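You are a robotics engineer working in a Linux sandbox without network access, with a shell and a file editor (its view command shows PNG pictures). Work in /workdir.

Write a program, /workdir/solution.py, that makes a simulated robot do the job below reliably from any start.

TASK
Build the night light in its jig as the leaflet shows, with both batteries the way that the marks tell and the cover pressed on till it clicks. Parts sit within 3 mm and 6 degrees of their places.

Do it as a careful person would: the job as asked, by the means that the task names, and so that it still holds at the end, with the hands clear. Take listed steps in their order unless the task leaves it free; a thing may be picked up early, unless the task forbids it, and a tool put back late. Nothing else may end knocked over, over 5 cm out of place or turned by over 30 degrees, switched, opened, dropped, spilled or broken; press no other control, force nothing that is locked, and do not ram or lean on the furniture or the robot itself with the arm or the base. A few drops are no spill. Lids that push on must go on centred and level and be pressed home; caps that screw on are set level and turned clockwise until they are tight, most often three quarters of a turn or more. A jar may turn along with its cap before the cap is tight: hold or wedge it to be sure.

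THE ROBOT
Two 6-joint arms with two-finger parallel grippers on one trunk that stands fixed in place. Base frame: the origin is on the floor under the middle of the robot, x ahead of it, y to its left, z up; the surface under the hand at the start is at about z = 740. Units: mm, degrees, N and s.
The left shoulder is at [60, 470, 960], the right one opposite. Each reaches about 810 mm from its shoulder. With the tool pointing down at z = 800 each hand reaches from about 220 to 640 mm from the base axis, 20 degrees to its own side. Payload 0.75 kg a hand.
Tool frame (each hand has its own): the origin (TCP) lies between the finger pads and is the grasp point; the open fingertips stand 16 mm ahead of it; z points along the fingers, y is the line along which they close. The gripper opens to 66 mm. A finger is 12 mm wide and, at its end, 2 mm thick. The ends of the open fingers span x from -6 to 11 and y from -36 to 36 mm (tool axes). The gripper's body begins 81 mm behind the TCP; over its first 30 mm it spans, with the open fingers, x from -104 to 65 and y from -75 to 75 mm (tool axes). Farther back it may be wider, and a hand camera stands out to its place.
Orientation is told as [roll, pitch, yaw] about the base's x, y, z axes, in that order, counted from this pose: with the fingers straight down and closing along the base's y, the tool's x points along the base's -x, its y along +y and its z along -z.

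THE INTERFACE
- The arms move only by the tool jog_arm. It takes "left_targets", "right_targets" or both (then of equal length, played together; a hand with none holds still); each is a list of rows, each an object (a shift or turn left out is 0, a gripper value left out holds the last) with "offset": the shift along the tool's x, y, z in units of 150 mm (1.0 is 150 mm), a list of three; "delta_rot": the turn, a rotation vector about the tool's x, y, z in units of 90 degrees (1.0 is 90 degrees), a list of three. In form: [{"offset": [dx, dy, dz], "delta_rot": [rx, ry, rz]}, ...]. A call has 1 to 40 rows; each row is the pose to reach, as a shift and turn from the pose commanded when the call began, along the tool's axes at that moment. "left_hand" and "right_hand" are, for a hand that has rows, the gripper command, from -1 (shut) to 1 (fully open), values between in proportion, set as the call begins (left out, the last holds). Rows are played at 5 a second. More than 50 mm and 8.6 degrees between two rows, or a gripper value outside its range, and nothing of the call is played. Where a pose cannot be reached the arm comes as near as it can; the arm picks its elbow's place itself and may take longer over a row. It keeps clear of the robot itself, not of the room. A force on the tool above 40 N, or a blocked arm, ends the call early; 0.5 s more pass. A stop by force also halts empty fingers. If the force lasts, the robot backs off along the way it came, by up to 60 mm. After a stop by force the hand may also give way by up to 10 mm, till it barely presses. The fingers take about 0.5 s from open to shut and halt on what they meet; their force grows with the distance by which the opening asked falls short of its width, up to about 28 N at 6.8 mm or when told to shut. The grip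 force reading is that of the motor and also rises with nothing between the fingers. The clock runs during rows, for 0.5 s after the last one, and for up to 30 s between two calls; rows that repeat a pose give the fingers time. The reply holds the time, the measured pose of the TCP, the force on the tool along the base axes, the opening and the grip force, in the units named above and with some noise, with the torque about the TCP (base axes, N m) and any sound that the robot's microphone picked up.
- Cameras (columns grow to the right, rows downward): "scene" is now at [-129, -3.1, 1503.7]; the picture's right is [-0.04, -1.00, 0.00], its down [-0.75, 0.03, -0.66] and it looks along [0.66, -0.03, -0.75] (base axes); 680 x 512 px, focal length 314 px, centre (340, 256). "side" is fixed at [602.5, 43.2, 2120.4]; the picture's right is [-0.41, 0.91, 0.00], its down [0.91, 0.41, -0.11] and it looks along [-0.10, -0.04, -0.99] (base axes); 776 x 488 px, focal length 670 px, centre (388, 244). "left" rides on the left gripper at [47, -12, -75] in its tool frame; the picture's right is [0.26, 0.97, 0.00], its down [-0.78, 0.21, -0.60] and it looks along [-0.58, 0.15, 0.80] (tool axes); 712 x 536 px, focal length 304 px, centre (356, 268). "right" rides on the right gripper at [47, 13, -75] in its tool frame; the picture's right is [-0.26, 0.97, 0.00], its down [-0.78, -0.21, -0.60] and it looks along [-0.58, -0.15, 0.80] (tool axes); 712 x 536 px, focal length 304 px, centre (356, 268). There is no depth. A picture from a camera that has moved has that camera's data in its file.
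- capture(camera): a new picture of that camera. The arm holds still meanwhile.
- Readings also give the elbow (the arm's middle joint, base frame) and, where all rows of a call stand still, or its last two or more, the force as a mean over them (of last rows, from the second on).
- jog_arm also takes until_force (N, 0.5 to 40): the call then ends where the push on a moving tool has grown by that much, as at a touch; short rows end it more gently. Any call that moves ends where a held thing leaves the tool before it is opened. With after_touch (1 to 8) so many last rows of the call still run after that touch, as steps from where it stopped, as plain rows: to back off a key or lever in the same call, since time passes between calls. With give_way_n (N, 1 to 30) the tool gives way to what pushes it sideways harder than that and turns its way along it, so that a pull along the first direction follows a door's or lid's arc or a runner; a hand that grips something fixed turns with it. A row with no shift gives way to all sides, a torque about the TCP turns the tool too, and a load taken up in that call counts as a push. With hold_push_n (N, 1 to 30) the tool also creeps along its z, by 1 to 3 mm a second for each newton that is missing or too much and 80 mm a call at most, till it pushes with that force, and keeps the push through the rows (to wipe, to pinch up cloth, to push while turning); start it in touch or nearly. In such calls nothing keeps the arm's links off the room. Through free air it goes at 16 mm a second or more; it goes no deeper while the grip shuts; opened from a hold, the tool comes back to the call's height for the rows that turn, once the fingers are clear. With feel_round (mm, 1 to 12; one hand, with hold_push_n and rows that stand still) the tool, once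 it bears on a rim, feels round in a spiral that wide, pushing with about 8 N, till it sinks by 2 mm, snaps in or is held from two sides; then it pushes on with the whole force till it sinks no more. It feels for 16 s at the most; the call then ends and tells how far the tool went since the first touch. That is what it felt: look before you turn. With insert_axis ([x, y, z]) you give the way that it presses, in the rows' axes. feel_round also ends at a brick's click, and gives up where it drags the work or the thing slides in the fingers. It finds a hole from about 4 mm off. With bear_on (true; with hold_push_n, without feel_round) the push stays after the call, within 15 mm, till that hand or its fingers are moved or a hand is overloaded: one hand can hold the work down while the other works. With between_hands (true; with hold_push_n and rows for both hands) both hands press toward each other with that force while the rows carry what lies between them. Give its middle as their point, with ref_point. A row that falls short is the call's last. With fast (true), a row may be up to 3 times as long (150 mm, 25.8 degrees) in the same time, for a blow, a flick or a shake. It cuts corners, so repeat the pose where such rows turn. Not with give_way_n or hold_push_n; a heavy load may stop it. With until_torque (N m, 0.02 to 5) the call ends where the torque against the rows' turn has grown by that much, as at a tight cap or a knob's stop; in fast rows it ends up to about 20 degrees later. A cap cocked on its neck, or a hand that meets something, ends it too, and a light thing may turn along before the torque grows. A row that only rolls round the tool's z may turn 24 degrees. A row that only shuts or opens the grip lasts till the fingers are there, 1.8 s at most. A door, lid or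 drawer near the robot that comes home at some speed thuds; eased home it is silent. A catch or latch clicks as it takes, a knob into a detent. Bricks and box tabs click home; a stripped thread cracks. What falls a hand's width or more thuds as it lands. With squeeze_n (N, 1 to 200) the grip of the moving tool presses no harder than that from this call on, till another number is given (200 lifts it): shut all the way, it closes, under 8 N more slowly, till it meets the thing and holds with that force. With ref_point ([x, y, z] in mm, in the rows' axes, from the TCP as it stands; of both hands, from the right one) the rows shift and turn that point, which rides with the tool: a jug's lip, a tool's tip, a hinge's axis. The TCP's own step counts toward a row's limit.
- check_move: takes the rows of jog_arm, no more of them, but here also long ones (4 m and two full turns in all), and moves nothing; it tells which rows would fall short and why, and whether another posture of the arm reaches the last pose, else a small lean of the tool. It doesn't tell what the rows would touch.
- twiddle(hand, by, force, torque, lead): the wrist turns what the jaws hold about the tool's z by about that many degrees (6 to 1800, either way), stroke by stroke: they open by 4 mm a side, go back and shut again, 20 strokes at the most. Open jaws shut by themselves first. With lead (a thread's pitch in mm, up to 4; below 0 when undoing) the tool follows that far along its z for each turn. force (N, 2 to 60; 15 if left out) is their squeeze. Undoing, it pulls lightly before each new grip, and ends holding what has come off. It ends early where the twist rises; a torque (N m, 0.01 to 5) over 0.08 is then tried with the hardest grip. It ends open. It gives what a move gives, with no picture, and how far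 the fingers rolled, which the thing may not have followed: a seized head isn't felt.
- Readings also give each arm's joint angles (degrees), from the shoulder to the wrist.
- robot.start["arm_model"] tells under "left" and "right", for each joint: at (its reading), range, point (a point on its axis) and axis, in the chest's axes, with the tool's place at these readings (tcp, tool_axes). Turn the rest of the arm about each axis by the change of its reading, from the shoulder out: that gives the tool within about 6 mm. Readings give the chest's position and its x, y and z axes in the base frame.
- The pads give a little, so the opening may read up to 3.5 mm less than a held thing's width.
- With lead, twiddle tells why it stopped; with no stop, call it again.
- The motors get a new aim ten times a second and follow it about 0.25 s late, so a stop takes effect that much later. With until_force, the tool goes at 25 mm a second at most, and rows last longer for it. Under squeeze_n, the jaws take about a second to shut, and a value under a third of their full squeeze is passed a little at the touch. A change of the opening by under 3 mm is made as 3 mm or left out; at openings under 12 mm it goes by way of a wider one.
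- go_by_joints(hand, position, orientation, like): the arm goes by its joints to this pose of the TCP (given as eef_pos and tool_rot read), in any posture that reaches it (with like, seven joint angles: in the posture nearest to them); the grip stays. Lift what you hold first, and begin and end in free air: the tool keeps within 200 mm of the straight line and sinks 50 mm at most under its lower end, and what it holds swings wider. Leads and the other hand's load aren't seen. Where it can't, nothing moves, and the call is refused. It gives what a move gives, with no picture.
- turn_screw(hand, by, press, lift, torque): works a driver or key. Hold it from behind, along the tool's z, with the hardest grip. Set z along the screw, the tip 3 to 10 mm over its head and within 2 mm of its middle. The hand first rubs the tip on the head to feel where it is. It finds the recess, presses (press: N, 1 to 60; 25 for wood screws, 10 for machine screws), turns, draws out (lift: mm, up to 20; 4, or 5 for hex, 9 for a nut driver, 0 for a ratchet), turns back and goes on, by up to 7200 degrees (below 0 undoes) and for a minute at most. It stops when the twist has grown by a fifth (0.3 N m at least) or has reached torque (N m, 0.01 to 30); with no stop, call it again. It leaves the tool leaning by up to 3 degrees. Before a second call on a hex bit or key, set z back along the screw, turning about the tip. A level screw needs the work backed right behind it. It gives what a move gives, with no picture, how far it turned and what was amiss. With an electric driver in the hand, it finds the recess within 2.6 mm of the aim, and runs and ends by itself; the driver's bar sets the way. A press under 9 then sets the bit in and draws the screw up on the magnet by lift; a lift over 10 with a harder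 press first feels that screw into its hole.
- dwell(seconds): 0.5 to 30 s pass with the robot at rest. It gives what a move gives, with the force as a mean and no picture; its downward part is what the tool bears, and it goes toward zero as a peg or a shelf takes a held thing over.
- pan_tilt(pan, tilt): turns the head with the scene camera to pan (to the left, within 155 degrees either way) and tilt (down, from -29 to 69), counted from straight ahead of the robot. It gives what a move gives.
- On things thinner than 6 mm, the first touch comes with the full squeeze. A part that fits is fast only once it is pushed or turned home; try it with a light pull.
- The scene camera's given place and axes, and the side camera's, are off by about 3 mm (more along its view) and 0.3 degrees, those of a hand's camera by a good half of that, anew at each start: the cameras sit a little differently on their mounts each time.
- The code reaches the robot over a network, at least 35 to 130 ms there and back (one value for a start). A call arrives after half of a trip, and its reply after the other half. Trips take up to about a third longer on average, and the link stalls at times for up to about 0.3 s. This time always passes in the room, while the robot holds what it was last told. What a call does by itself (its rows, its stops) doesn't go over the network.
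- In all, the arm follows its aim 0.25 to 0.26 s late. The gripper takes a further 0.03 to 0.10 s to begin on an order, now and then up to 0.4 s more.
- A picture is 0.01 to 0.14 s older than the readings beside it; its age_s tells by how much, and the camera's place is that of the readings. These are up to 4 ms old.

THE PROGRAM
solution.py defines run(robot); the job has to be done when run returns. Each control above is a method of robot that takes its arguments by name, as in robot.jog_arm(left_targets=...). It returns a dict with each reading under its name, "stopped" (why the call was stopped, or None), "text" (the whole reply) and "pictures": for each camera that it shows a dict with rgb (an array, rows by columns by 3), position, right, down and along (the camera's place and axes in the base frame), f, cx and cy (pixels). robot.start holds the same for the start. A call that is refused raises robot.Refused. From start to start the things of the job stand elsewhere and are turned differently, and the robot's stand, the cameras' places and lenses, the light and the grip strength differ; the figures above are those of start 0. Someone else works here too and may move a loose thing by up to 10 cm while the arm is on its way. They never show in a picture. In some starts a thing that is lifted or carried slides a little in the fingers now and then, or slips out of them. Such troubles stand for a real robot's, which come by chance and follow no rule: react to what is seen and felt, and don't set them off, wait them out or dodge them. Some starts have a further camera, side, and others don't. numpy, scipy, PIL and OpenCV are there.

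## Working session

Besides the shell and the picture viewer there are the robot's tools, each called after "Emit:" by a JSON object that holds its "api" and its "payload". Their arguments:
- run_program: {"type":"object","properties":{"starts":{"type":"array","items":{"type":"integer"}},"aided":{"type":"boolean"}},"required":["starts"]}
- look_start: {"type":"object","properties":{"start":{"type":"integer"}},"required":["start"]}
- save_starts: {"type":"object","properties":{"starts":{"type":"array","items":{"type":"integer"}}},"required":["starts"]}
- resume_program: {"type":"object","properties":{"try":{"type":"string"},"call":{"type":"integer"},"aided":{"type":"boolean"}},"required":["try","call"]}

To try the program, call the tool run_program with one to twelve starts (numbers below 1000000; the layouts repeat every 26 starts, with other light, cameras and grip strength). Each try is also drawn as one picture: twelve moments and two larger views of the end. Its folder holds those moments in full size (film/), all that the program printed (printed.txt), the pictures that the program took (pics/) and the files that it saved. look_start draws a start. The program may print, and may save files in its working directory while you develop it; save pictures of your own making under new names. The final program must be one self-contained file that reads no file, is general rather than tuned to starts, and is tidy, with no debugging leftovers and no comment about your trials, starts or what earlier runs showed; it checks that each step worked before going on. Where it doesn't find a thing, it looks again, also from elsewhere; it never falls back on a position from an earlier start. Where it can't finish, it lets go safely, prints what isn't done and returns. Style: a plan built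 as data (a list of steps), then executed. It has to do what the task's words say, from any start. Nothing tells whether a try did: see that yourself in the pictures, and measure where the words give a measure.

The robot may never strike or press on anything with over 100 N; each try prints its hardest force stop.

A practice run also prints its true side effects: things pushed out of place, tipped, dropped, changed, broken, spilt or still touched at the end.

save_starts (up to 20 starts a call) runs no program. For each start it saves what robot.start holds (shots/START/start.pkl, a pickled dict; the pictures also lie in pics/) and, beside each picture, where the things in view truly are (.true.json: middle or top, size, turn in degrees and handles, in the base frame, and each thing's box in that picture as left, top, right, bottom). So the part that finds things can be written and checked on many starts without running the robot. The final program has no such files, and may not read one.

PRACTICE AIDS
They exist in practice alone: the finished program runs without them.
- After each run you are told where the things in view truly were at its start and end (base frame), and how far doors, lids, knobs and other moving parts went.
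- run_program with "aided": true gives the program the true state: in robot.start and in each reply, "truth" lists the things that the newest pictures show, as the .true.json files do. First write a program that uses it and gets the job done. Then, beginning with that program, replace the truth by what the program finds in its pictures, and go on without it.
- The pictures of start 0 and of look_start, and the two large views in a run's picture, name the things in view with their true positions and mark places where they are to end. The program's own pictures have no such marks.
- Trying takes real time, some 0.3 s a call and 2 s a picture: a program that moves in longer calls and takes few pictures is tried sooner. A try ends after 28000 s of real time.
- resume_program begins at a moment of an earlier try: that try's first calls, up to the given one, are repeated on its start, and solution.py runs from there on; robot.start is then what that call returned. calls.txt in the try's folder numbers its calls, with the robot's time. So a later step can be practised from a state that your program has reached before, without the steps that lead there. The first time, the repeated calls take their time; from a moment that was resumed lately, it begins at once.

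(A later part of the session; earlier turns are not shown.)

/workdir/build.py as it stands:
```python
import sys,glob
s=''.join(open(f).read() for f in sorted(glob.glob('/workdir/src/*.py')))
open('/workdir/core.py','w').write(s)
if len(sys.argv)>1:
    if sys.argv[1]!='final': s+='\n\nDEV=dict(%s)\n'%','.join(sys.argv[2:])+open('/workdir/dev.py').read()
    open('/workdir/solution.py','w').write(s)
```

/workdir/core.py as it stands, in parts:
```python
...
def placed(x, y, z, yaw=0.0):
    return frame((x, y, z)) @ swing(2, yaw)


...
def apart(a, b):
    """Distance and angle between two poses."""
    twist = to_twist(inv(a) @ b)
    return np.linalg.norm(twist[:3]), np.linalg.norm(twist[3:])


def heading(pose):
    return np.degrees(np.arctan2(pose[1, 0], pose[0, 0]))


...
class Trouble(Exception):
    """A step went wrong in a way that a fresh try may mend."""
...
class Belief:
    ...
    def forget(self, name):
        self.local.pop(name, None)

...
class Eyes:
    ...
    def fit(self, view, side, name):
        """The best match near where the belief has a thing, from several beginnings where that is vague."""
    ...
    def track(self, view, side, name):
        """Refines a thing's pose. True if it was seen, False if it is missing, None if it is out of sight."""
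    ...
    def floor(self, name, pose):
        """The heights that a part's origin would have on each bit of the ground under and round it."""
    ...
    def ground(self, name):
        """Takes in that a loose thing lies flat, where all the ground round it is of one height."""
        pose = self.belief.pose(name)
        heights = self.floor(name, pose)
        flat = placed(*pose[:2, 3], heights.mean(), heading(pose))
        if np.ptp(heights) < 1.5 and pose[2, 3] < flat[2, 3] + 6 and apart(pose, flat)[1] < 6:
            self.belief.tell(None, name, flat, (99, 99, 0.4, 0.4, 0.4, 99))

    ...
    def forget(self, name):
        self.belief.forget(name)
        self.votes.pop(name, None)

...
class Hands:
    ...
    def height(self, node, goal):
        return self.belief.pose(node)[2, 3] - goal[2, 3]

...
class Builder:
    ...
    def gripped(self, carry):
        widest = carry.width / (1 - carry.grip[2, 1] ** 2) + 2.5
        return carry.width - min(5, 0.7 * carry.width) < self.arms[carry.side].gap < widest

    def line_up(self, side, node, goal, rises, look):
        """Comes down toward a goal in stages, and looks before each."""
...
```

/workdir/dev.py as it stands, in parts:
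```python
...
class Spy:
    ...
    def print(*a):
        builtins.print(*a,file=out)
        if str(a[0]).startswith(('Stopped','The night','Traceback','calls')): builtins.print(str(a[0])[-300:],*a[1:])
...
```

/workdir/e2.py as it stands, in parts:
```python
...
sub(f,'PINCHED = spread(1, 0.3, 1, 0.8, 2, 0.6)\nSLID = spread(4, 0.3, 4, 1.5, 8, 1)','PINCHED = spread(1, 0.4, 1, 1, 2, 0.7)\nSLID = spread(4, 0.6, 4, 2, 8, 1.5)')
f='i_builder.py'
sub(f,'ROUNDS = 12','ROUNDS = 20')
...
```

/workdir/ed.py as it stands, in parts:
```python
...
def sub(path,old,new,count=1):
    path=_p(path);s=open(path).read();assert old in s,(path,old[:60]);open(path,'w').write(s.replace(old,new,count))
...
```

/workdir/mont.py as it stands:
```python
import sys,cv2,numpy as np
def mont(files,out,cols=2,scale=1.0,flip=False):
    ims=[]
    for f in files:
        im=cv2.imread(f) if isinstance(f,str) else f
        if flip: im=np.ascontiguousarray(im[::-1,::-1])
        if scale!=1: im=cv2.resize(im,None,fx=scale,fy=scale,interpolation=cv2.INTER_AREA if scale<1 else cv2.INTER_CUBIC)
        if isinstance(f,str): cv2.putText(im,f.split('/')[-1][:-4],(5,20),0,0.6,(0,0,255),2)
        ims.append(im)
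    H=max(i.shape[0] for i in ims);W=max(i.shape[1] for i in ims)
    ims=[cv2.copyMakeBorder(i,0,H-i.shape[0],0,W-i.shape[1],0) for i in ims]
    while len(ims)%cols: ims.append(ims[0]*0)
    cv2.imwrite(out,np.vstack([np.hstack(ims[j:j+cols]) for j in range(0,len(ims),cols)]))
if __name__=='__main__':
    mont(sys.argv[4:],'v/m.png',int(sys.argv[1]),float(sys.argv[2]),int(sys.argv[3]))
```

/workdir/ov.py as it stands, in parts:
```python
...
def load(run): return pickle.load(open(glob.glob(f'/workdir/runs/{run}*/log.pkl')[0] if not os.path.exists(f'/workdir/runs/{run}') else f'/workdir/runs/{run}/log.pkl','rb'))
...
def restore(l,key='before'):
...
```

View /workdir/v/m.png

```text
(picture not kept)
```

```bash
cd /workdir && cat src/d_arms.py
```

```text
# ---------------------------------------------------------------- the arms

SIDES = {"left": 1, "right": -1}
OTHER = {"left": "right", "right": "left"}
SHOULDER = np.array([60.0, 470.0, 960.0])
UPPER_ARM, FOREARM, HAND = np.array([60.0, 0.0, 300.0]), 300.0, 199.7
UPPER_LENGTH, BEND = np.linalg.norm(UPPER_ARM), np.degrees(np.arctan2(UPPER_ARM[0], UPPER_ARM[2]))
JOINT_AXES = (2, 1, 1, 2, 1, 2)
LINKS = [frame(shift) for shift in (0 * Z, UPPER_ARM, FOREARM * Z, 0 * Z, 0 * Z, HAND * Z)]
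LOWEST = np.array([-120, -100, BEND + 8, -150, 10, -174])
HIGHEST = np.array([120, 69.8, 170, 150, 125, 174])
FRICTION = np.array([0.22, 0.72, 0.28, 0.16, 0.12, 0.2])
EASING = np.array([0.5, 1, 1, 0.5, 1, 0.5])
TOOL_DOWN = np.diag([-1.0, 1.0, -1.0])
PARKED = np.array([0.0, 0.0, 95.0, 0.0, 85.0, 0.0])


class Trouble(Exception):
    """A step went wrong in a way that a fresh try may mend."""


def joint_signs(side):
    return np.array([-SIDES[side], 1, 1, -SIDES[side], 1, -SIDES[side]])


def links(side, joints):
    """The frame of each joint and, last, of the tool."""
    pose, frames = frame(SHOULDER * [1, SIDES[side], 1]), []
    for axis, angle, link in zip(JOINT_AXES, np.moveaxis(joints * joint_signs(side), -1, 0), LINKS):
        frames.append(pose @ swing(axis, angle))
        pose = frames[-1] @ link
    return frames + [pose]


def tool_at(side, joints):
    return links(side, joints)[-1]


def joint_slopes(side, joints, pose):
    """The twist of a frame that rides on the tool, for one degree of each joint."""
    back = inv(pose)
    return np.array([adjoint(back @ link)[:, 3 + axis] for link, axis in zip(links(side, joints), JOINT_AXES)]).T \
        * joint_signs(side)


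def wrist_of(tool):
    return tool[..., :3, 3] - HAND * tool[..., :3, 2]


def joints_for(side, tool):
    """The elbow-up posture for any array of tool poses; the elbow is straight where they are out of reach."""
    x, y, z = np.moveaxis(wrist_of(tool) - SHOULDER * [1, SIDES[side], 1], -1, 0)
    cosine = (x * x + y * y + z * z - UPPER_LENGTH ** 2 - FOREARM ** 2) / (2 * UPPER_LENGTH * FOREARM)
    elbow = np.arccos(np.clip(cosine, -1, 1))
    pitch = np.arctan2(np.hypot(x, y), z) - np.arctan2(FOREARM * np.sin(elbow), UPPER_LENGTH + FOREARM * np.cos(elbow))
    azimuth, pitch, elbow = np.degrees([np.arctan2(y, x), pitch, elbow])
    rest = np.swapaxes(swing(2, azimuth) @ swing(1, pitch + elbow), -1, -2) @ tool
    wrist = np.degrees([np.arctan2(rest[..., 1, 2], rest[..., 0, 2]), np.arccos(np.clip(rest[..., 2, 2], -1, 1)),
                        np.arctan2(rest[..., 2, 1], -rest[..., 2, 0])])
    return np.stack([azimuth, pitch - BEND, elbow + BEND, *wrist], -1) * joint_signs(side)


def strain(joints, leeway=0.0):
    """How near postures are to the joints' ends and to singular postures; infinite when too near."""
    turn_, shoulder, elbow, roll, wrist, twist = np.moveaxis(joints, -1, 0)
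    nearness = np.stack([(np.abs(turn_) - 90) / 25, (shoulder - 60) / 8.5, (BEND + 36 - elbow) / 20, (elbow - 140) / 25,
                         (np.abs(roll) - 80) / 45, (40 - wrist) / 22, (wrist - 100) / 20, (np.abs(twist) - 150) / 18])
    squares = np.maximum(nearness, 0) ** 2
    return np.where(nearness.max(0) > 1 + leeway, np.inf, 3 * squares.sum(0) + 20 * squares[1] ** 3)


def sag(side, joints):
    """How far the arm's weight draws each joint beyond its command."""
    elbow, tool = (np.linalg.norm(link[:2, 3] - SHOULDER[:2] * [1, SIDES[side]]) for link in links(side, joints)[2::4])
    return np.array([0, 1.65 * tool / 665, 0.45 * (tool - elbow) / 370, 0, 0, 0])


def read_tool(reply, side):
    axes = Rotation.from_euler("xyz", reply[f"{side}_tool_rot"], degrees=True).as_matrix() @ TOOL_DOWN
    return frame(reply[f"{side}_eef_pos"], axes)


def sharpen(side, joints, tool):
    """Joint readings refined by the finer reading of the tool's pose."""
    weights = np.array([10, 10, 10, 25, 25, 25])
    rough = tool_at(side, joints)
    slopes = weights[:, None] * joint_slopes(side, joints, rough)
    return joints + np.linalg.solve(slopes.T @ slopes + 1000 * np.eye(6), slopes.T @ (weights * to_twist(inv(rough) @ tool)))


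def between(side, start, end, pace):
    """Postures from start (left out) to end, so close that the tool goes at most pace mm or pace / 4 degrees."""
    tools = tool_at(side, np.linspace(start, end, 9))
    way = np.max([apart(a, b) for a, b in zip(tools, tools[1:])], 0) * [8, 32]
    return np.linspace(start, end, int(max(*way, 4 * np.abs(end - start).max()) / pace) + 2)[1:]


FINGER_SECTIONS = ((16, -2, 8, 0.25, 1.95), (-30, -17.7, 17.5, 4.4, 21.2), (-42, -21, 28, 6, 32), (-80, -21, 28, 8, 32))
GRIPPER_BLOCKS = ((0, 0, 66, 150, -112, -81), (0, 0, 66, 80, -170, -112), (-72, 0, 80, 48, -140, -95),
                  (52, 0, 28, 50, -100, -68))


@lru_cache(maxsize=64)
def finger_solids(gap):
    rings = np.array([[(x, y + gap / 2, z) for x, y in ((x1, y0), (x1, y1), (x0, y1), (x0, y0))]
                      for z, x0, x1, y0, y1 in FINGER_SECTIONS])
    return [Solid(rings[k] * [1, side, 1], rings[k + 1] * [1, side, 1], "finger", k == 0)
            for side in (-1, 1) for k in range(3)]


GRIPPER_BODY = [box(*block, "finger", False) for block in GRIPPER_BLOCKS]


def skin(solids, spacing):
    """Points along the edges of solids."""
    ends = np.vstack([solid.edges for solid in solids])
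    points = np.vstack([np.linspace(a, b, int(np.linalg.norm(b - a) / spacing) + 2) for a, b in ends])
    return np.unique(np.round(points, 1), axis=0)


def gripper_points():
    """Points on the shut gripper, their shifts for 1 mm of opening, and the berth that each needs."""
    fingers = finger_solids(0)
    moving = np.vstack([skin(fingers[::3], 4), skin(fingers[1::3] + fingers[2::3], 14)])
    points = np.vstack([moving, skin(GRIPPER_BODY, 14), grid(range(-20, 21, 20), range(-60, 61, 15), -81)])
    shifts = np.sign(points) * Y / 2 * (np.arange(len(points)) < len(moving))[:, None]
    return points, shifts, np.interp(points[:, 2], (-80, -30, 16), (5, 2, 0))


class Arm:
    """One arm: its readings, and commands that make up for the sag and the friction of its joints.

    aim is the tool pose that the robot was last told, and sent the posture that this should lead to. trim is
    what has to be added to a wished posture hereabouts. drag tells for each joint which way it went last.
    """

    def __init__(self, side):
        self.side, self.aim, self.sent, self.joints, self.gap = side, None, None, None, None
        self.drag, self.trim = np.zeros(6), np.zeros(6)

    def read(self, reply):
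        joints = np.delete(reply[f"{self.side}_joint angles"], 2)
        self.joints = sharpen(self.side, joints, read_tool(reply, self.side))
        self.gap = reply[f"{self.side}_finger_gap"]

    def commands(self, postures, calm=0):
        """The joint commands that lead through these postures; in the last calm ones, friction holds the arm sideways."""
        commands = []
        for index, posture in enumerate(postures + self.trim):
            self.drag = np.clip(self.drag + (posture - self.sent) / (0.03 + 0.06 * FRICTION), -1, 1)
            self.drag *= EASING if index >= len(postures) - calm else 1
            self.sent = posture
            commands.append(np.clip(posture - sag(self.side, posture) + FRICTION * self.drag, LOWEST, HIGHEST))
        return commands


class Arms:
    """The robot's calls. clicks counts the clicks that it has heard."""

    def __init__(self, robot):
        self.robot, self.arms, self.clicks = robot, {side: Arm(side) for side in SIDES}, 0
        for arm in self.arms.values():
            arm.read(robot.start)

    def __getitem__(self, side):
        return self.arms[side]

    def call(self, control, **arguments):
        try:
            reply = getattr(self.robot, control)(**arguments)
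        except self.robot.Refused as refusal:
            raise Trouble(f"{control} was refused: {refusal}") from refusal
        self.clicks += any(sound in str(reply.get("heard")) for sound in ("snap", "click"))
        return reply

    def picture(self, camera):
        return self.call("capture", camera=camera)["pictures"][camera]

    def move(self, side, aim, control, **arguments):
        """Makes a call that moves an arm; aim is its commanded pose afterwards, unless the call is cut short."""
        reply = self.call(control, **arguments)
        for arm in self.arms.values():
            arm.read(reply)
        self[side].aim = None if reply["stopped"] or "commanded pose is now" in reply["text"] else aim
        if aim is not None and self[side].aim is None:
            raise Trouble(f"the {side} arm was stopped: {reply['stopped']}")

    def go(self, side, posture):
        """Goes by the joints, through free air; this also makes the commanded pose known."""
        arm = self[side]
        arm.sent, arm.drag, arm.trim = arm.joints, np.zeros(6), np.zeros(6)
        command = arm.commands(posture[None])[0]
        aim = tool_at(side, command)
        angles = Rotation.from_matrix(aim[:3, :3] @ TOOL_DOWN).as_euler("xyz", degrees=True)
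        self.move(side, aim, "go_by_joints", hand=side, position=aim[:3, 3].tolist(), orientation=angles.tolist(),
                  like=np.insert(command, 2, 0).tolist())

    def relax(self, side):
        """Takes the load off an arm where it stands."""
        self.go(side, self[side].joints)

    def jog(self, side, aims, **options):
        twists = [to_twist(inv(self[side].aim) @ aim) for aim in aims]
        rows = [{"offset": (twist[:3] / 150).tolist(), "delta_rot": (twist[3:] / 90).tolist()} for twist in twists]
        self.move(side, aims[-1], "jog_arm", **{f"{side}_targets": rows}, **options)

    def follow(self, side, postures, calm=0):
        commands = [joints_for(side, self[side].aim), *self[side].commands(postures, calm)]
        commands = np.vstack([between(side, a, b, 32) for a, b in zip(commands, commands[1:] + commands[-1:])])
        for first in range(0, len(commands), 40):
            self.jog(side, tool_at(side, commands[first:first + 40]))

    def grip(self, side, gap):
        self.jog(side, [self[side].aim] * 3, **{f"{side}_hand": float(np.clip(gap / 33 - 1, -1, 1))})

    def push_till_click(self, side, forces):
        """Bears down ever harder, along the way in which the shoulder yields; tells whether something clicked."""
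        arm, clicks = self[side], self.clicks
        axis = unit(joint_slopes(side, arm.joints, tool_at(side, arm.joints))[:3, 1])
        rows = [{"offset": [0, 0, 0], "delta_rot": [0, 0, 0]}] * 15
        for force in forces:
            if self.clicks == clicks:
                self.move(side, None, "jog_arm", **{f"{side}_targets": rows}, hold_push_n=force, insert_axis=axis.tolist())
        self.relax(side)
        return self.clicks > clicks
```

```bash
cd /workdir && cp -r src old/src_028 && cat ed.py && python - <<'E'
from ed import *
sub('f_eyes','''        """Takes in that a loose thing lies flat, where all the ground round it is of one height."""
        pose = self.belief.pose(name)
        heights = self.floor(name, pose)
        flat = placed(*pose[:2, 3], heights.mean(), heading(pose))
        if np.ptp(heights) < 1.5 and pose[2, 3] < flat[2, 3] + 6 and apart(pose, flat)[1] < 6:
''','''        """Takes in that a loose thing lies flat on the lowest ground, unless something higher may prop it up."""
        pose = self.belief.pose(name)
        heights = self.floor(name, pose)
        flat = placed(*pose[:2, 3], heights.min(), heading(pose))
        if pose[2, 3] < flat[2, 3] + (6 if np.ptp(heights) < 1.5 else 1.5) and apart(pose, flat)[1] < 6:
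''')
sub('i_builder','''                    return carry
        raise Trouble(f"neither hand can take the {name} to its seat")''','''                    return carry
        self.eyes.forget(name)
        raise Trouble(f"neither hand can take the {name} to its seat")''')
E
python build.py dev && cat t3.py && python t3.py 028_start90 30 31 32 33 34; cat dev.py | head -150
```

```text
def _p(path): return '/workdir/src/'+path+('' if path.endswith('.py') else '.py')
def sub(path,old,new,count=1):
    path=_p(path);s=open(path).read();assert old in s,(path,old[:60]);open(path,'w').write(s.replace(old,new,count))
def span(path,a,b,new):
    path=_p(path);s=open(path).read();i=s.index(a);j=s.index(b,i) if b else len(s);open(path,'w').write(s[:i]+new+s[j:])
from ov import *
import sys
L=load(sys.argv[1])['looks']
for i in map(int,sys.argv[2:]):
    l=L[i];e,v,p=restore(l,'before');side=l['side'];b=e.belief
    for n in l['tracked']:
        x=b.relative(side+' camera',n);f=e.fit(v,side,n)
        print(i,n,'%.2f of %.0f s%.1f'%(f.share,f.expected,f.surprise),'sd',np.sqrt(np.diag(b.relative_doubt(side+' camera',n))),'move',to_twist(inv(x)@f.pose))
        e.track(v,side,n)
    print('   hand',to_twist(b.local[side+' hand']),'joints',b.local[side],'cam',to_twist(inv(e.mounts[side])@b.local[side+' camera']))
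30 jig 0.99 of 308 s1.1 sd [0.88 0.88 0.77 0.25 0.24 0.23] move [ 0.79 -0.39 -0.25 -0.13 -0.12 -0.06]
30 rack 0.85 of 115 s0.6 sd [0.37 0.58 0.75 0.23 0.22 0.28] move [-0.06 -0.   -0.38 -0.02  0.07 -0.02]
30 second battery 0.90 of 48 s0.7 sd [1.72 4.65 3.1  0.28 2.84 4.06] move [ 0.57  2.24  1.23 -0.01 -0.18  0.81]
   hand [ 0.2   0.26  0.05 -0.06 -0.03 -0.05] joints [-0.7  -0.12  0.08  3.19 -0.81  1.81] cam [ 0.76  2.89 -3.54 -0.02  0.09  0.1 ]
31 jig 0.94 of 270 s1.0 sd [0.66 0.69 0.67 0.25 0.25 0.23] move [-0.41  0.02  0.37  0.02 -0.02 -0.02]
31 tray 0.90 of 21 s0.4 sd [0.26 0.84 0.95 0.26 0.21 0.16] move [ 0.03 -0.02 -0.25 -0.06 -0.06 -0.01]
31 rack 0.81 of 32 s0.4 sd [0.29 0.62 0.71 0.22 0.18 0.23] move [-0.05  0.04 -0.18  0.    0.02 -0.01]
31 second battery 0.66 of 58 s0.6 sd [0.3  0.36 0.63 0.34 1.58 0.63] move [ 0.11  0.11  0.01 -0.    0.3  -0.02]
   hand [ 0.27 -0.1   0.13 -0.03  0.03 -0.  ] joints [-0.72 -0.15  0.11  3.21 -0.82  1.8 ] cam [ 0.75  2.88 -3.55 -0.02  0.09  0.1 ]
32 jig 0.92 of 258 s0.8 sd [0.31 0.35 0.37 0.19 0.14 0.14] move [ 0.08 -0.2  -0.08 -0.07 -0.05 -0.05]
32 tray 0.94 of 23 s0.4 sd [0.2  0.7  0.6  0.23 0.18 0.14] move [ 0.01 -0.04 -0.18 -0.05 -0.06 -0.01]
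32 second battery 0.92 of 62 s0.5 sd [1.09 0.42 2.03 0.41 2.21 0.62] move [ 0.23 -0.1  -0.2  -0.   -0.24  0.1 ]
   hand [ 0.15 -0.18  0.05 -0.02 -0.02 -0.02] joints [-0.72 -0.17  0.13  3.21 -0.82  1.79] cam [ 0.75  2.87 -3.54 -0.02  0.09  0.1 ]
33 jig 0.91 of 275 s0.7 sd [0.21 0.26 0.27 0.17 0.11 0.11] move [ 0.06  0.03  0.13 -0.05 -0.03 -0.03]
33 tray 0.98 of 24 s0.3 sd [0.18 0.64 0.47 0.21 0.15 0.12] move [-0.02 -0.09 -0.02 -0.02 -0.04  0.  ]
33 second battery 0.93 of 62 s0.5 sd [0.73 0.3  1.28 0.45 1.45 0.42] move [ 0.14 -0.12 -0.13 -0.   -0.14  0.04]
   hand [ 0.16 -0.12  0.09 -0.02 -0.02 -0.03] joints [-0.72 -0.19  0.14  3.21 -0.82  1.79] cam [ 0.75  2.87 -3.54 -0.03  0.09  0.09]
34 jig 0.99 of 350 s0.5 sd [0.68 0.7  0.62 0.23 0.22 0.21] move [-0.07  0.    0.02 -0.11 -0.01  0.04]
34 tray 1.00 of 14 s0.1 sd [0.21 0.73 0.71 0.22 0.17 0.14] move [ 0.01  0.   -0.08 -0.01 -0.   -0.  ]
34 rack 0.89 of 60 s0.3 sd [0.29 0.56 0.68 0.21 0.18 0.21] move [-0.02 -0.08 -0.04  0.01  0.   -0.06]
34 second battery 1.00 of 41 s0.3 sd [ 8.02  8.01  5.12  0.5  10.07  9.01] move [-1.    0.31 -1.09 -0.   -0.55 -0.28]
   hand [ 0.12 -0.02  0.03  0.01 -0.03  0.01] joints [-0.71 -0.15  0.12  3.2  -0.86  1.8 ] cam [ 0.76  2.85 -3.53 -0.03  0.08  0.09]
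import pickle,time,copy,traceback,os
np.set_printoptions(precision=1,suppress=True,linewidth=220)
G=dict(n=0,looks=[],truth=None,calls=[],b=None,pic=0,fits=[])
class Spy:
    def __init__(s,r): s.r=r;s.start=r.start;s.Refused=r.Refused
    def __getattr__(s,k):
        f=getattr(s.r,k)
        def g(**kw):
            o=f(**kw);G['n']+=1
            if o.get('truth'): G['truth']=o['truth']
            if k=='capture': p=o['pictures'][kw['camera']];G['picture']=dict(p,rgb=cv2.imencode('.png',p['rgb'])[1]);G['pic']+=1
            else: G['calls'].append((G['n'],k,{a:b for a,b in kw.items() if 'targets' not in a},{a:b for a,b in o.items() if a!='pictures'}));G['reply']=o
            if o.get('stopped') or o.get('heard') or 'short' in o['text'] or DEV.get('text'):
                print('   !#%d'%G['n'],k,kw.get('hold_push_n',''),' '.join(l for l in o['text'].split('\n') if not l.startswith(('left','right','t:','chest','head')))[:300])
            return o
        return g
def snap(b):
    return dict(belief=copy.deepcopy(b.belief),arms=copy.deepcopy(b.arms.arms),whites=dict(b.eyes.whites),mounts=dict(b.eyes.mounts),
                eyes=copy.deepcopy({k:v for k,v in b.eyes.__dict__.items() if k not in('arms','kinds','belief','view')}),
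                extra=copy.deepcopy({k:(v.__dict__ if isinstance(v,Carry) else v) for k,v in b.__dict__.items() if k not in('arms','kinds','belief','eyes','planner','hands')}),step=G.get('step'))
def true_of(name,pose):
    best=None
    for t in G['truth'] or []:
        if t['name'].split()[-1]==name.split()[-1] and ('pane' not in name or t['name']==name) or (name=='jig' and 'chassis' in t['name']):
            c=apply(pose,[0,0,{'cover':21.2,'light bar':3.5,'meadow pane':30,'mountain pane':49,'sun pane':68,'jig':24}.get(name,0)]);d=c-t['centre']
            if best is None or np.linalg.norm(d)<np.linalg.norm(best[0]): best=d,(heading(pose)-t['yaw']+90)%180-90
    return '' if best is None else 'vs truth %s %.1f'%(np.round(best[0],1),best[1])
def wrap(cls,name,after=None,before=None):
    if not hasattr(cls,name): return
    f=getattr(cls,name)
    def g(self,*a,**k):
        x=before(self,*a,**k) if before else None
        r=f(self,*a,**k)
        if after: after(self,r,x,*a,**k)
        return r
    g.__name__=name
    setattr(cls,name,g)
def on_capture(s,view,x,side):
    G['looks'].append(dict(n=G['n'],side=side,pic=G['picture'],before=snap(G['b']),truth=G['truth'],tracked=[]))
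    print(' look %d (#%d) %s'%(len(G['looks'])-1,G['n'],side))
def pre_track(s,view,side,name,*a): G['fits']=[];return s.belief.relative(side+' camera',name)
def on_track(s,r,x,view,side,name,*a,**k):
    G['looks'][-1]['after']=snap(G['b'])
    if r is None: return
    G['looks'][-1]['tracked'].append(name)
    if name in s.fixed and r and len(G['fits'])==1 and not DEV.get('all'): return
    print('    %s%d %s %s %s moved %s'%('~' if r and len(G['fits'])==1 else '?',len(G['looks'])-1,name,r,' / '.join('%.2f of %.0f s%.1f'%(f.share,f.expected,f.surprise) for f in G['fits']),np.round(to_twist(inv(x)@s.belief.relative(side+' camera',name)),1)),true_of(name,s.belief.pose(name)) if name in s.kinds else '')
def on_survey(s,r,x,names,*a):
    G['looks'].append(dict(n=G['n'],side='scene',pic=G['picture'],before=x,after=snap(G['b']),truth=G['truth'],tracked=list(names)))
    print(' survey %d (#%d)'%(len(G['looks'])-1,G['n']),'; '.join('%s %s'%(n[:6],'%.0f %.0f %.0f'%(*s.belief.pose(n)[:2,3],heading(s.belief.pose(n))) if n in s.belief.local else 'MISSING') for n in names))
wrap(Eyes,'capture',on_capture)
wrap(Eyes,'fit',lambda s,r,*a,**k:G['fits'].append(r))
wrap(Eyes,'track',on_track,pre_track)
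wrap(Eyes,'survey',on_survey,lambda *a:snap(G['b']))
wrap(Eyes,'search',lambda s,r,x,side,name,*a:print('   search',len(G['looks'])-1,name,r,s.belief.pose(name)[:3,3] if r else ''))
wrap(Eyes,'whiter_end',lambda s,r,x,view,side,name:print('    ~whiter %.2f'%r) if r>0.1 else print('    ?whiter %.2f look %d'%(r,len(G['looks'])-1)))
wrap(Eyes,'take_hold',lambda s,r,x,side,name,*a:print('   gap',s.arms[side].gap,'F',G['reply'][side+'_finger_force'],'off plan',to_twist(s.belief.local[name]@G['b'].carry.grip)))
wrap(Hands,'trim',lambda s,r,x,side,node,goal,share:print('   %s'%('peck' if share<0.5 else '~trim'),to_twist(inv(goal)@s.belief.pose(node))))
wrap(Hands,'travel',lambda s,r,x,side,posture,*a:print('   ~travel #%d'%G['n'],side,np.round(s.belief.pose(side)[:3,3]),'q',np.round(posture)))
def on_misfit(s,r,x,name,goal):
    P=s.belief.pose(name);d=to_twist(inv(goal)@P)
    if abs(d[5])>90: d=to_twist(inv(goal)@P@swing(2,180))
    if r[1]<30: print('   misfit %d over %.1f beside %.1f'%(len(G['looks'])-1,*r),d,true_of(name,P))
wrap(Builder,'misfit',on_misfit)
def tell(c):
    if c is None: return 'NONE'
    g=c.grip;tip=apply(g,[3,0,16])
    return '%s %s w%.0f/%.0f cost %.1f along %.0f z %.0f lean %.0f cam %s roll %.0f %s'%(c.name,c.side,c.width,c.opening,c.cost,tip[0],tip[2],np.degrees(np.arctan2(g[0,2]+g[1,2],-g[2,2])),'up' if g[2,0]>=0 else 'down',np.degrees(np.arcsin(c.stance[2,1]))+np.degrees(np.arcsin(abs(g[2,1]))),'' if c.base else 'REST %s %.0f'%(c.place[:2,3],heading(c.place)))
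wrap(Builder,'choose_carry',lambda s,r,x,name,*a:print('   plan',tell(r),'(%.0f s)'%(time.time()-x)),lambda *a:time.time())
wrap(Arms,'push_till_click',lambda s,r,x,side,forces:print('   pushed',forces,r,'moved',tool_at(side,s[side].joints)[:3,3]-x),lambda s,side,*a:tool_at(side,s[side].joints)[:3,3])
for _n in ('pick','insert','lay_down','release','press','locate','set_aside'):
    wrap(Builder,_n,None,lambda s,*a,_n=_n,**k:print(' -',_n,'#%d'%G['n']))
def on_step(s,action,*details):
    G['step']=([p[1:] for p in PLAN]+[(action,*details)]).index((action,*details));print('==',G['step'],action.__name__,*details,'#%d'%G['n'])
wrap(Builder,'carry_out',None,on_step)
_init=Builder.__init__
def init(s,robot): G['b']=s;_init(s,robot)
Builder.__init__=init
_Trouble_init=Trouble.__init__
def trouble(s,*a): print('   TROUBLE #%d'%G['n'],*a);_Trouble_init(s,*a)
Trouble.__init__=trouble
if DEV.get('until'): del PLAN[DEV['until']:]
if DEV.get('skip'): PLAN[:]=[p for i,p in enumerate(PLAN) if i not in DEV['skip']]
if DEV.get('rounds'): ROUNDS=DEV['rounds']
if DEV.get('patch'): exec(open('/workdir/exp.py').read(),globals());globals()[DEV['patch']]()
_run=run
def resumed(robot):
    global Builder
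    name,index=DEV['resume']
    l=pickle.load(open('/workdir/runs/%s/log.pkl'%name,'rb'))['looks'][index];st=l.get('after') or l['before']
    G['n']=l['n'];read=Arm.read;Arm.read=lambda s,r:setattr(s,'joints',PARKED)
    b=Builder(robot);Arm.read=read
    for s,d in st['arms'].items(): b.arms[s].__dict__.update(d)
    b.belief.__dict__=st['belief'];b.eyes.__dict__.update(st['eyes']);b.__dict__.update(st['extra'])
    if b.carry: b.carry=Carry(**b.carry)
    print('resumed at call',G['n'])
    if DEV.get('exp'):
        exec(open('/workdir/exp.py').read(),globals());globals()[DEV['exp']](b)
    else:
        del PLAN[:DEV.get('step',st['step'])];Builder=lambda r:b;_run(robot)
def run(robot):
    import builtins
    global print
    out=open('dev.txt','w',buffering=1)
    def print(*a):
        builtins.print(*a,file=out)
        if str(a[0]).startswith(('Stopped','The night','Traceback','calls')): builtins.print(str(a[0])[-300:],*a[1:])
    t0=time.time()
    try: (resumed if 'resume' in DEV else _run)(Spy(robot))
    except Exception: print(traceback.format_exc())
    finally:
        b=G['b']
        print('calls',G['n'],'pictures',G['pic'],'real %.0f cpu %.0f'%(time.time()-t0,time.process_time()),'MB',__import__('resource').getrusage(0).ru_maxrss//1000)
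        for l in G['looks']:
            for k in('before','after'):
                if k in l: l[k]=dict(l[k],belief=l[k]['belief'].__dict__,arms={a:v.__dict__ for a,v in l[k]['arms'].items()})
        pickle.dump({k:G.get(k) for k in('looks','calls')},open('log.pkl','wb'))
```

```bash
cd /workdir && cat > t_g.py <<'E'
from ov import *
L=load('028_start90')['looks']
for i in (30,31,32,33,34,35):
    l=L[i];e,v,p=restore(l,'before');side=l['side'];b=e.belief
    n='second battery';z0=b.pose(n)[2,3]
    for m in l['tracked']: e.track(v,side,m)
    f=e.fit(v,side,n)
    print(i,'%.1f -> %.1f'%(z0,b.pose(n)[2,3]),'jig z %.1f'%b.pose('jig')[2,3],'share %.2f'%f.share,e.floor(n,b.pose(n)).min(),[t['centre'] for t in l['truth'] if 'batt' in t['name']])
E
python t_g.py
```

```text
30 745.8 -> 747.1 jig z 740.8 share 0.91 747.1 [[541.0, -71.0, 765.0], [477.0, -157.0, 747.0]]
31 747.1 -> 746.9 jig z 741.0 share 0.81 747.1 [[541.0, -71.0, 765.0], [477.0, -157.0, 747.0]]
32 742.8 -> 746.7 jig z 741.2 share 0.79 747.1 [[541.0, -71.0, 765.0], [477.0, -157.0, 747.0]]
33 742.5 -> 746.4 jig z 741.4 share 0.91 747.1 [[541.0, -71.0, 765.0], [477.0, -157.0, 747.0]]
34 742.3 -> 747.0 jig z 741.0 share 0.97 747.1 [[541.0, -71.0, 765.0], [477.0, -157.0, 747.0]]
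35 741.1 -> 746.9 jig z 741.1 share 0.94 747.1 [[541.0, -71.0, 765.0], [477.0, -157.0, 747.0]]
```

```bash
cd /workdir && cat build.py sm.sh sh.sh && python build.py dev
```

```text
import sys,glob
s=''.join(open(f).read() for f in sorted(glob.glob('/workdir/src/*.py')))
open('/workdir/core.py','w').write(s)
if len(sys.argv)>1:
    if sys.argv[1]!='final': s+='\n\nDEV=dict(%s)\n'%','.join(sys.argv[2:])+open('/workdir/dev.py').read()
    open('/workdir/solution.py','w').write(s)
#!/bin/bash
# compact summary of a run: ./sm.sh 019
for d in runs/$1*; do python - $d <<'P'
import sys,re
d=sys.argv[1];out=[];cur=''
for l in open(d+'/dev.txt'):
    l=re.sub(' +',' ',l.strip())
    if l.startswith('=='):
        if cur.strip() and ' ' in cur.strip(): out.append(cur)
        w=l.split();cur='['+(w[3][:4] if w[2]=='seat' else w[2])+']'
    elif l.startswith('plan'):
        m=re.search(r'(left|right) w(\d+)/\d+ cost ([\d.]+).*roll (\S+)',l);cur+=' %s%s'%(m[1][0].upper(),m[3].split('.')[0])+('e' if m[2]=='50' else '')+('r'+m[4] if m[4] not in('0','-0') else '')+('>rest' if 'REST' in l else '')
    elif l.startswith('peck'): cur+='.'
    elif l.startswith('pushed'): cur+=' push+' if 'True' in l else ' push-'
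    elif l.startswith('TROUBLE'): cur+=' {%s}'%l[8:90]
    elif l.startswith('!#') and 'snap' not in l: cur+=' <%s>'%l[:110]
    elif l.startswith('- set_aside'): cur+=' ASIDE'
    elif l.startswith('search'): cur+=' srch(%s)'%' '.join(l.split()[1:-3] if 'True' in l else l.split()[1:])
    elif l.startswith('survey') and 'MISSING' in l: cur+=' MISSING(%s)'%','.join(x.split()[-2] for x in l.split(';') if 'MISSING' in x)
    elif l.startswith(('Stopped','The night','calls','Traceback')) or 'Error' in l: cur+=' | '+l[:70]
print(d[5:],' '.join(out+[cur]))
P
done
#!/bin/bash
grep -v -e '^ look' -e '^ *~' -e '^$' runs/$1/dev.txt | sed 's/  */ /g; s/\[ /[/g' | cut -c1-${2:-200}
```

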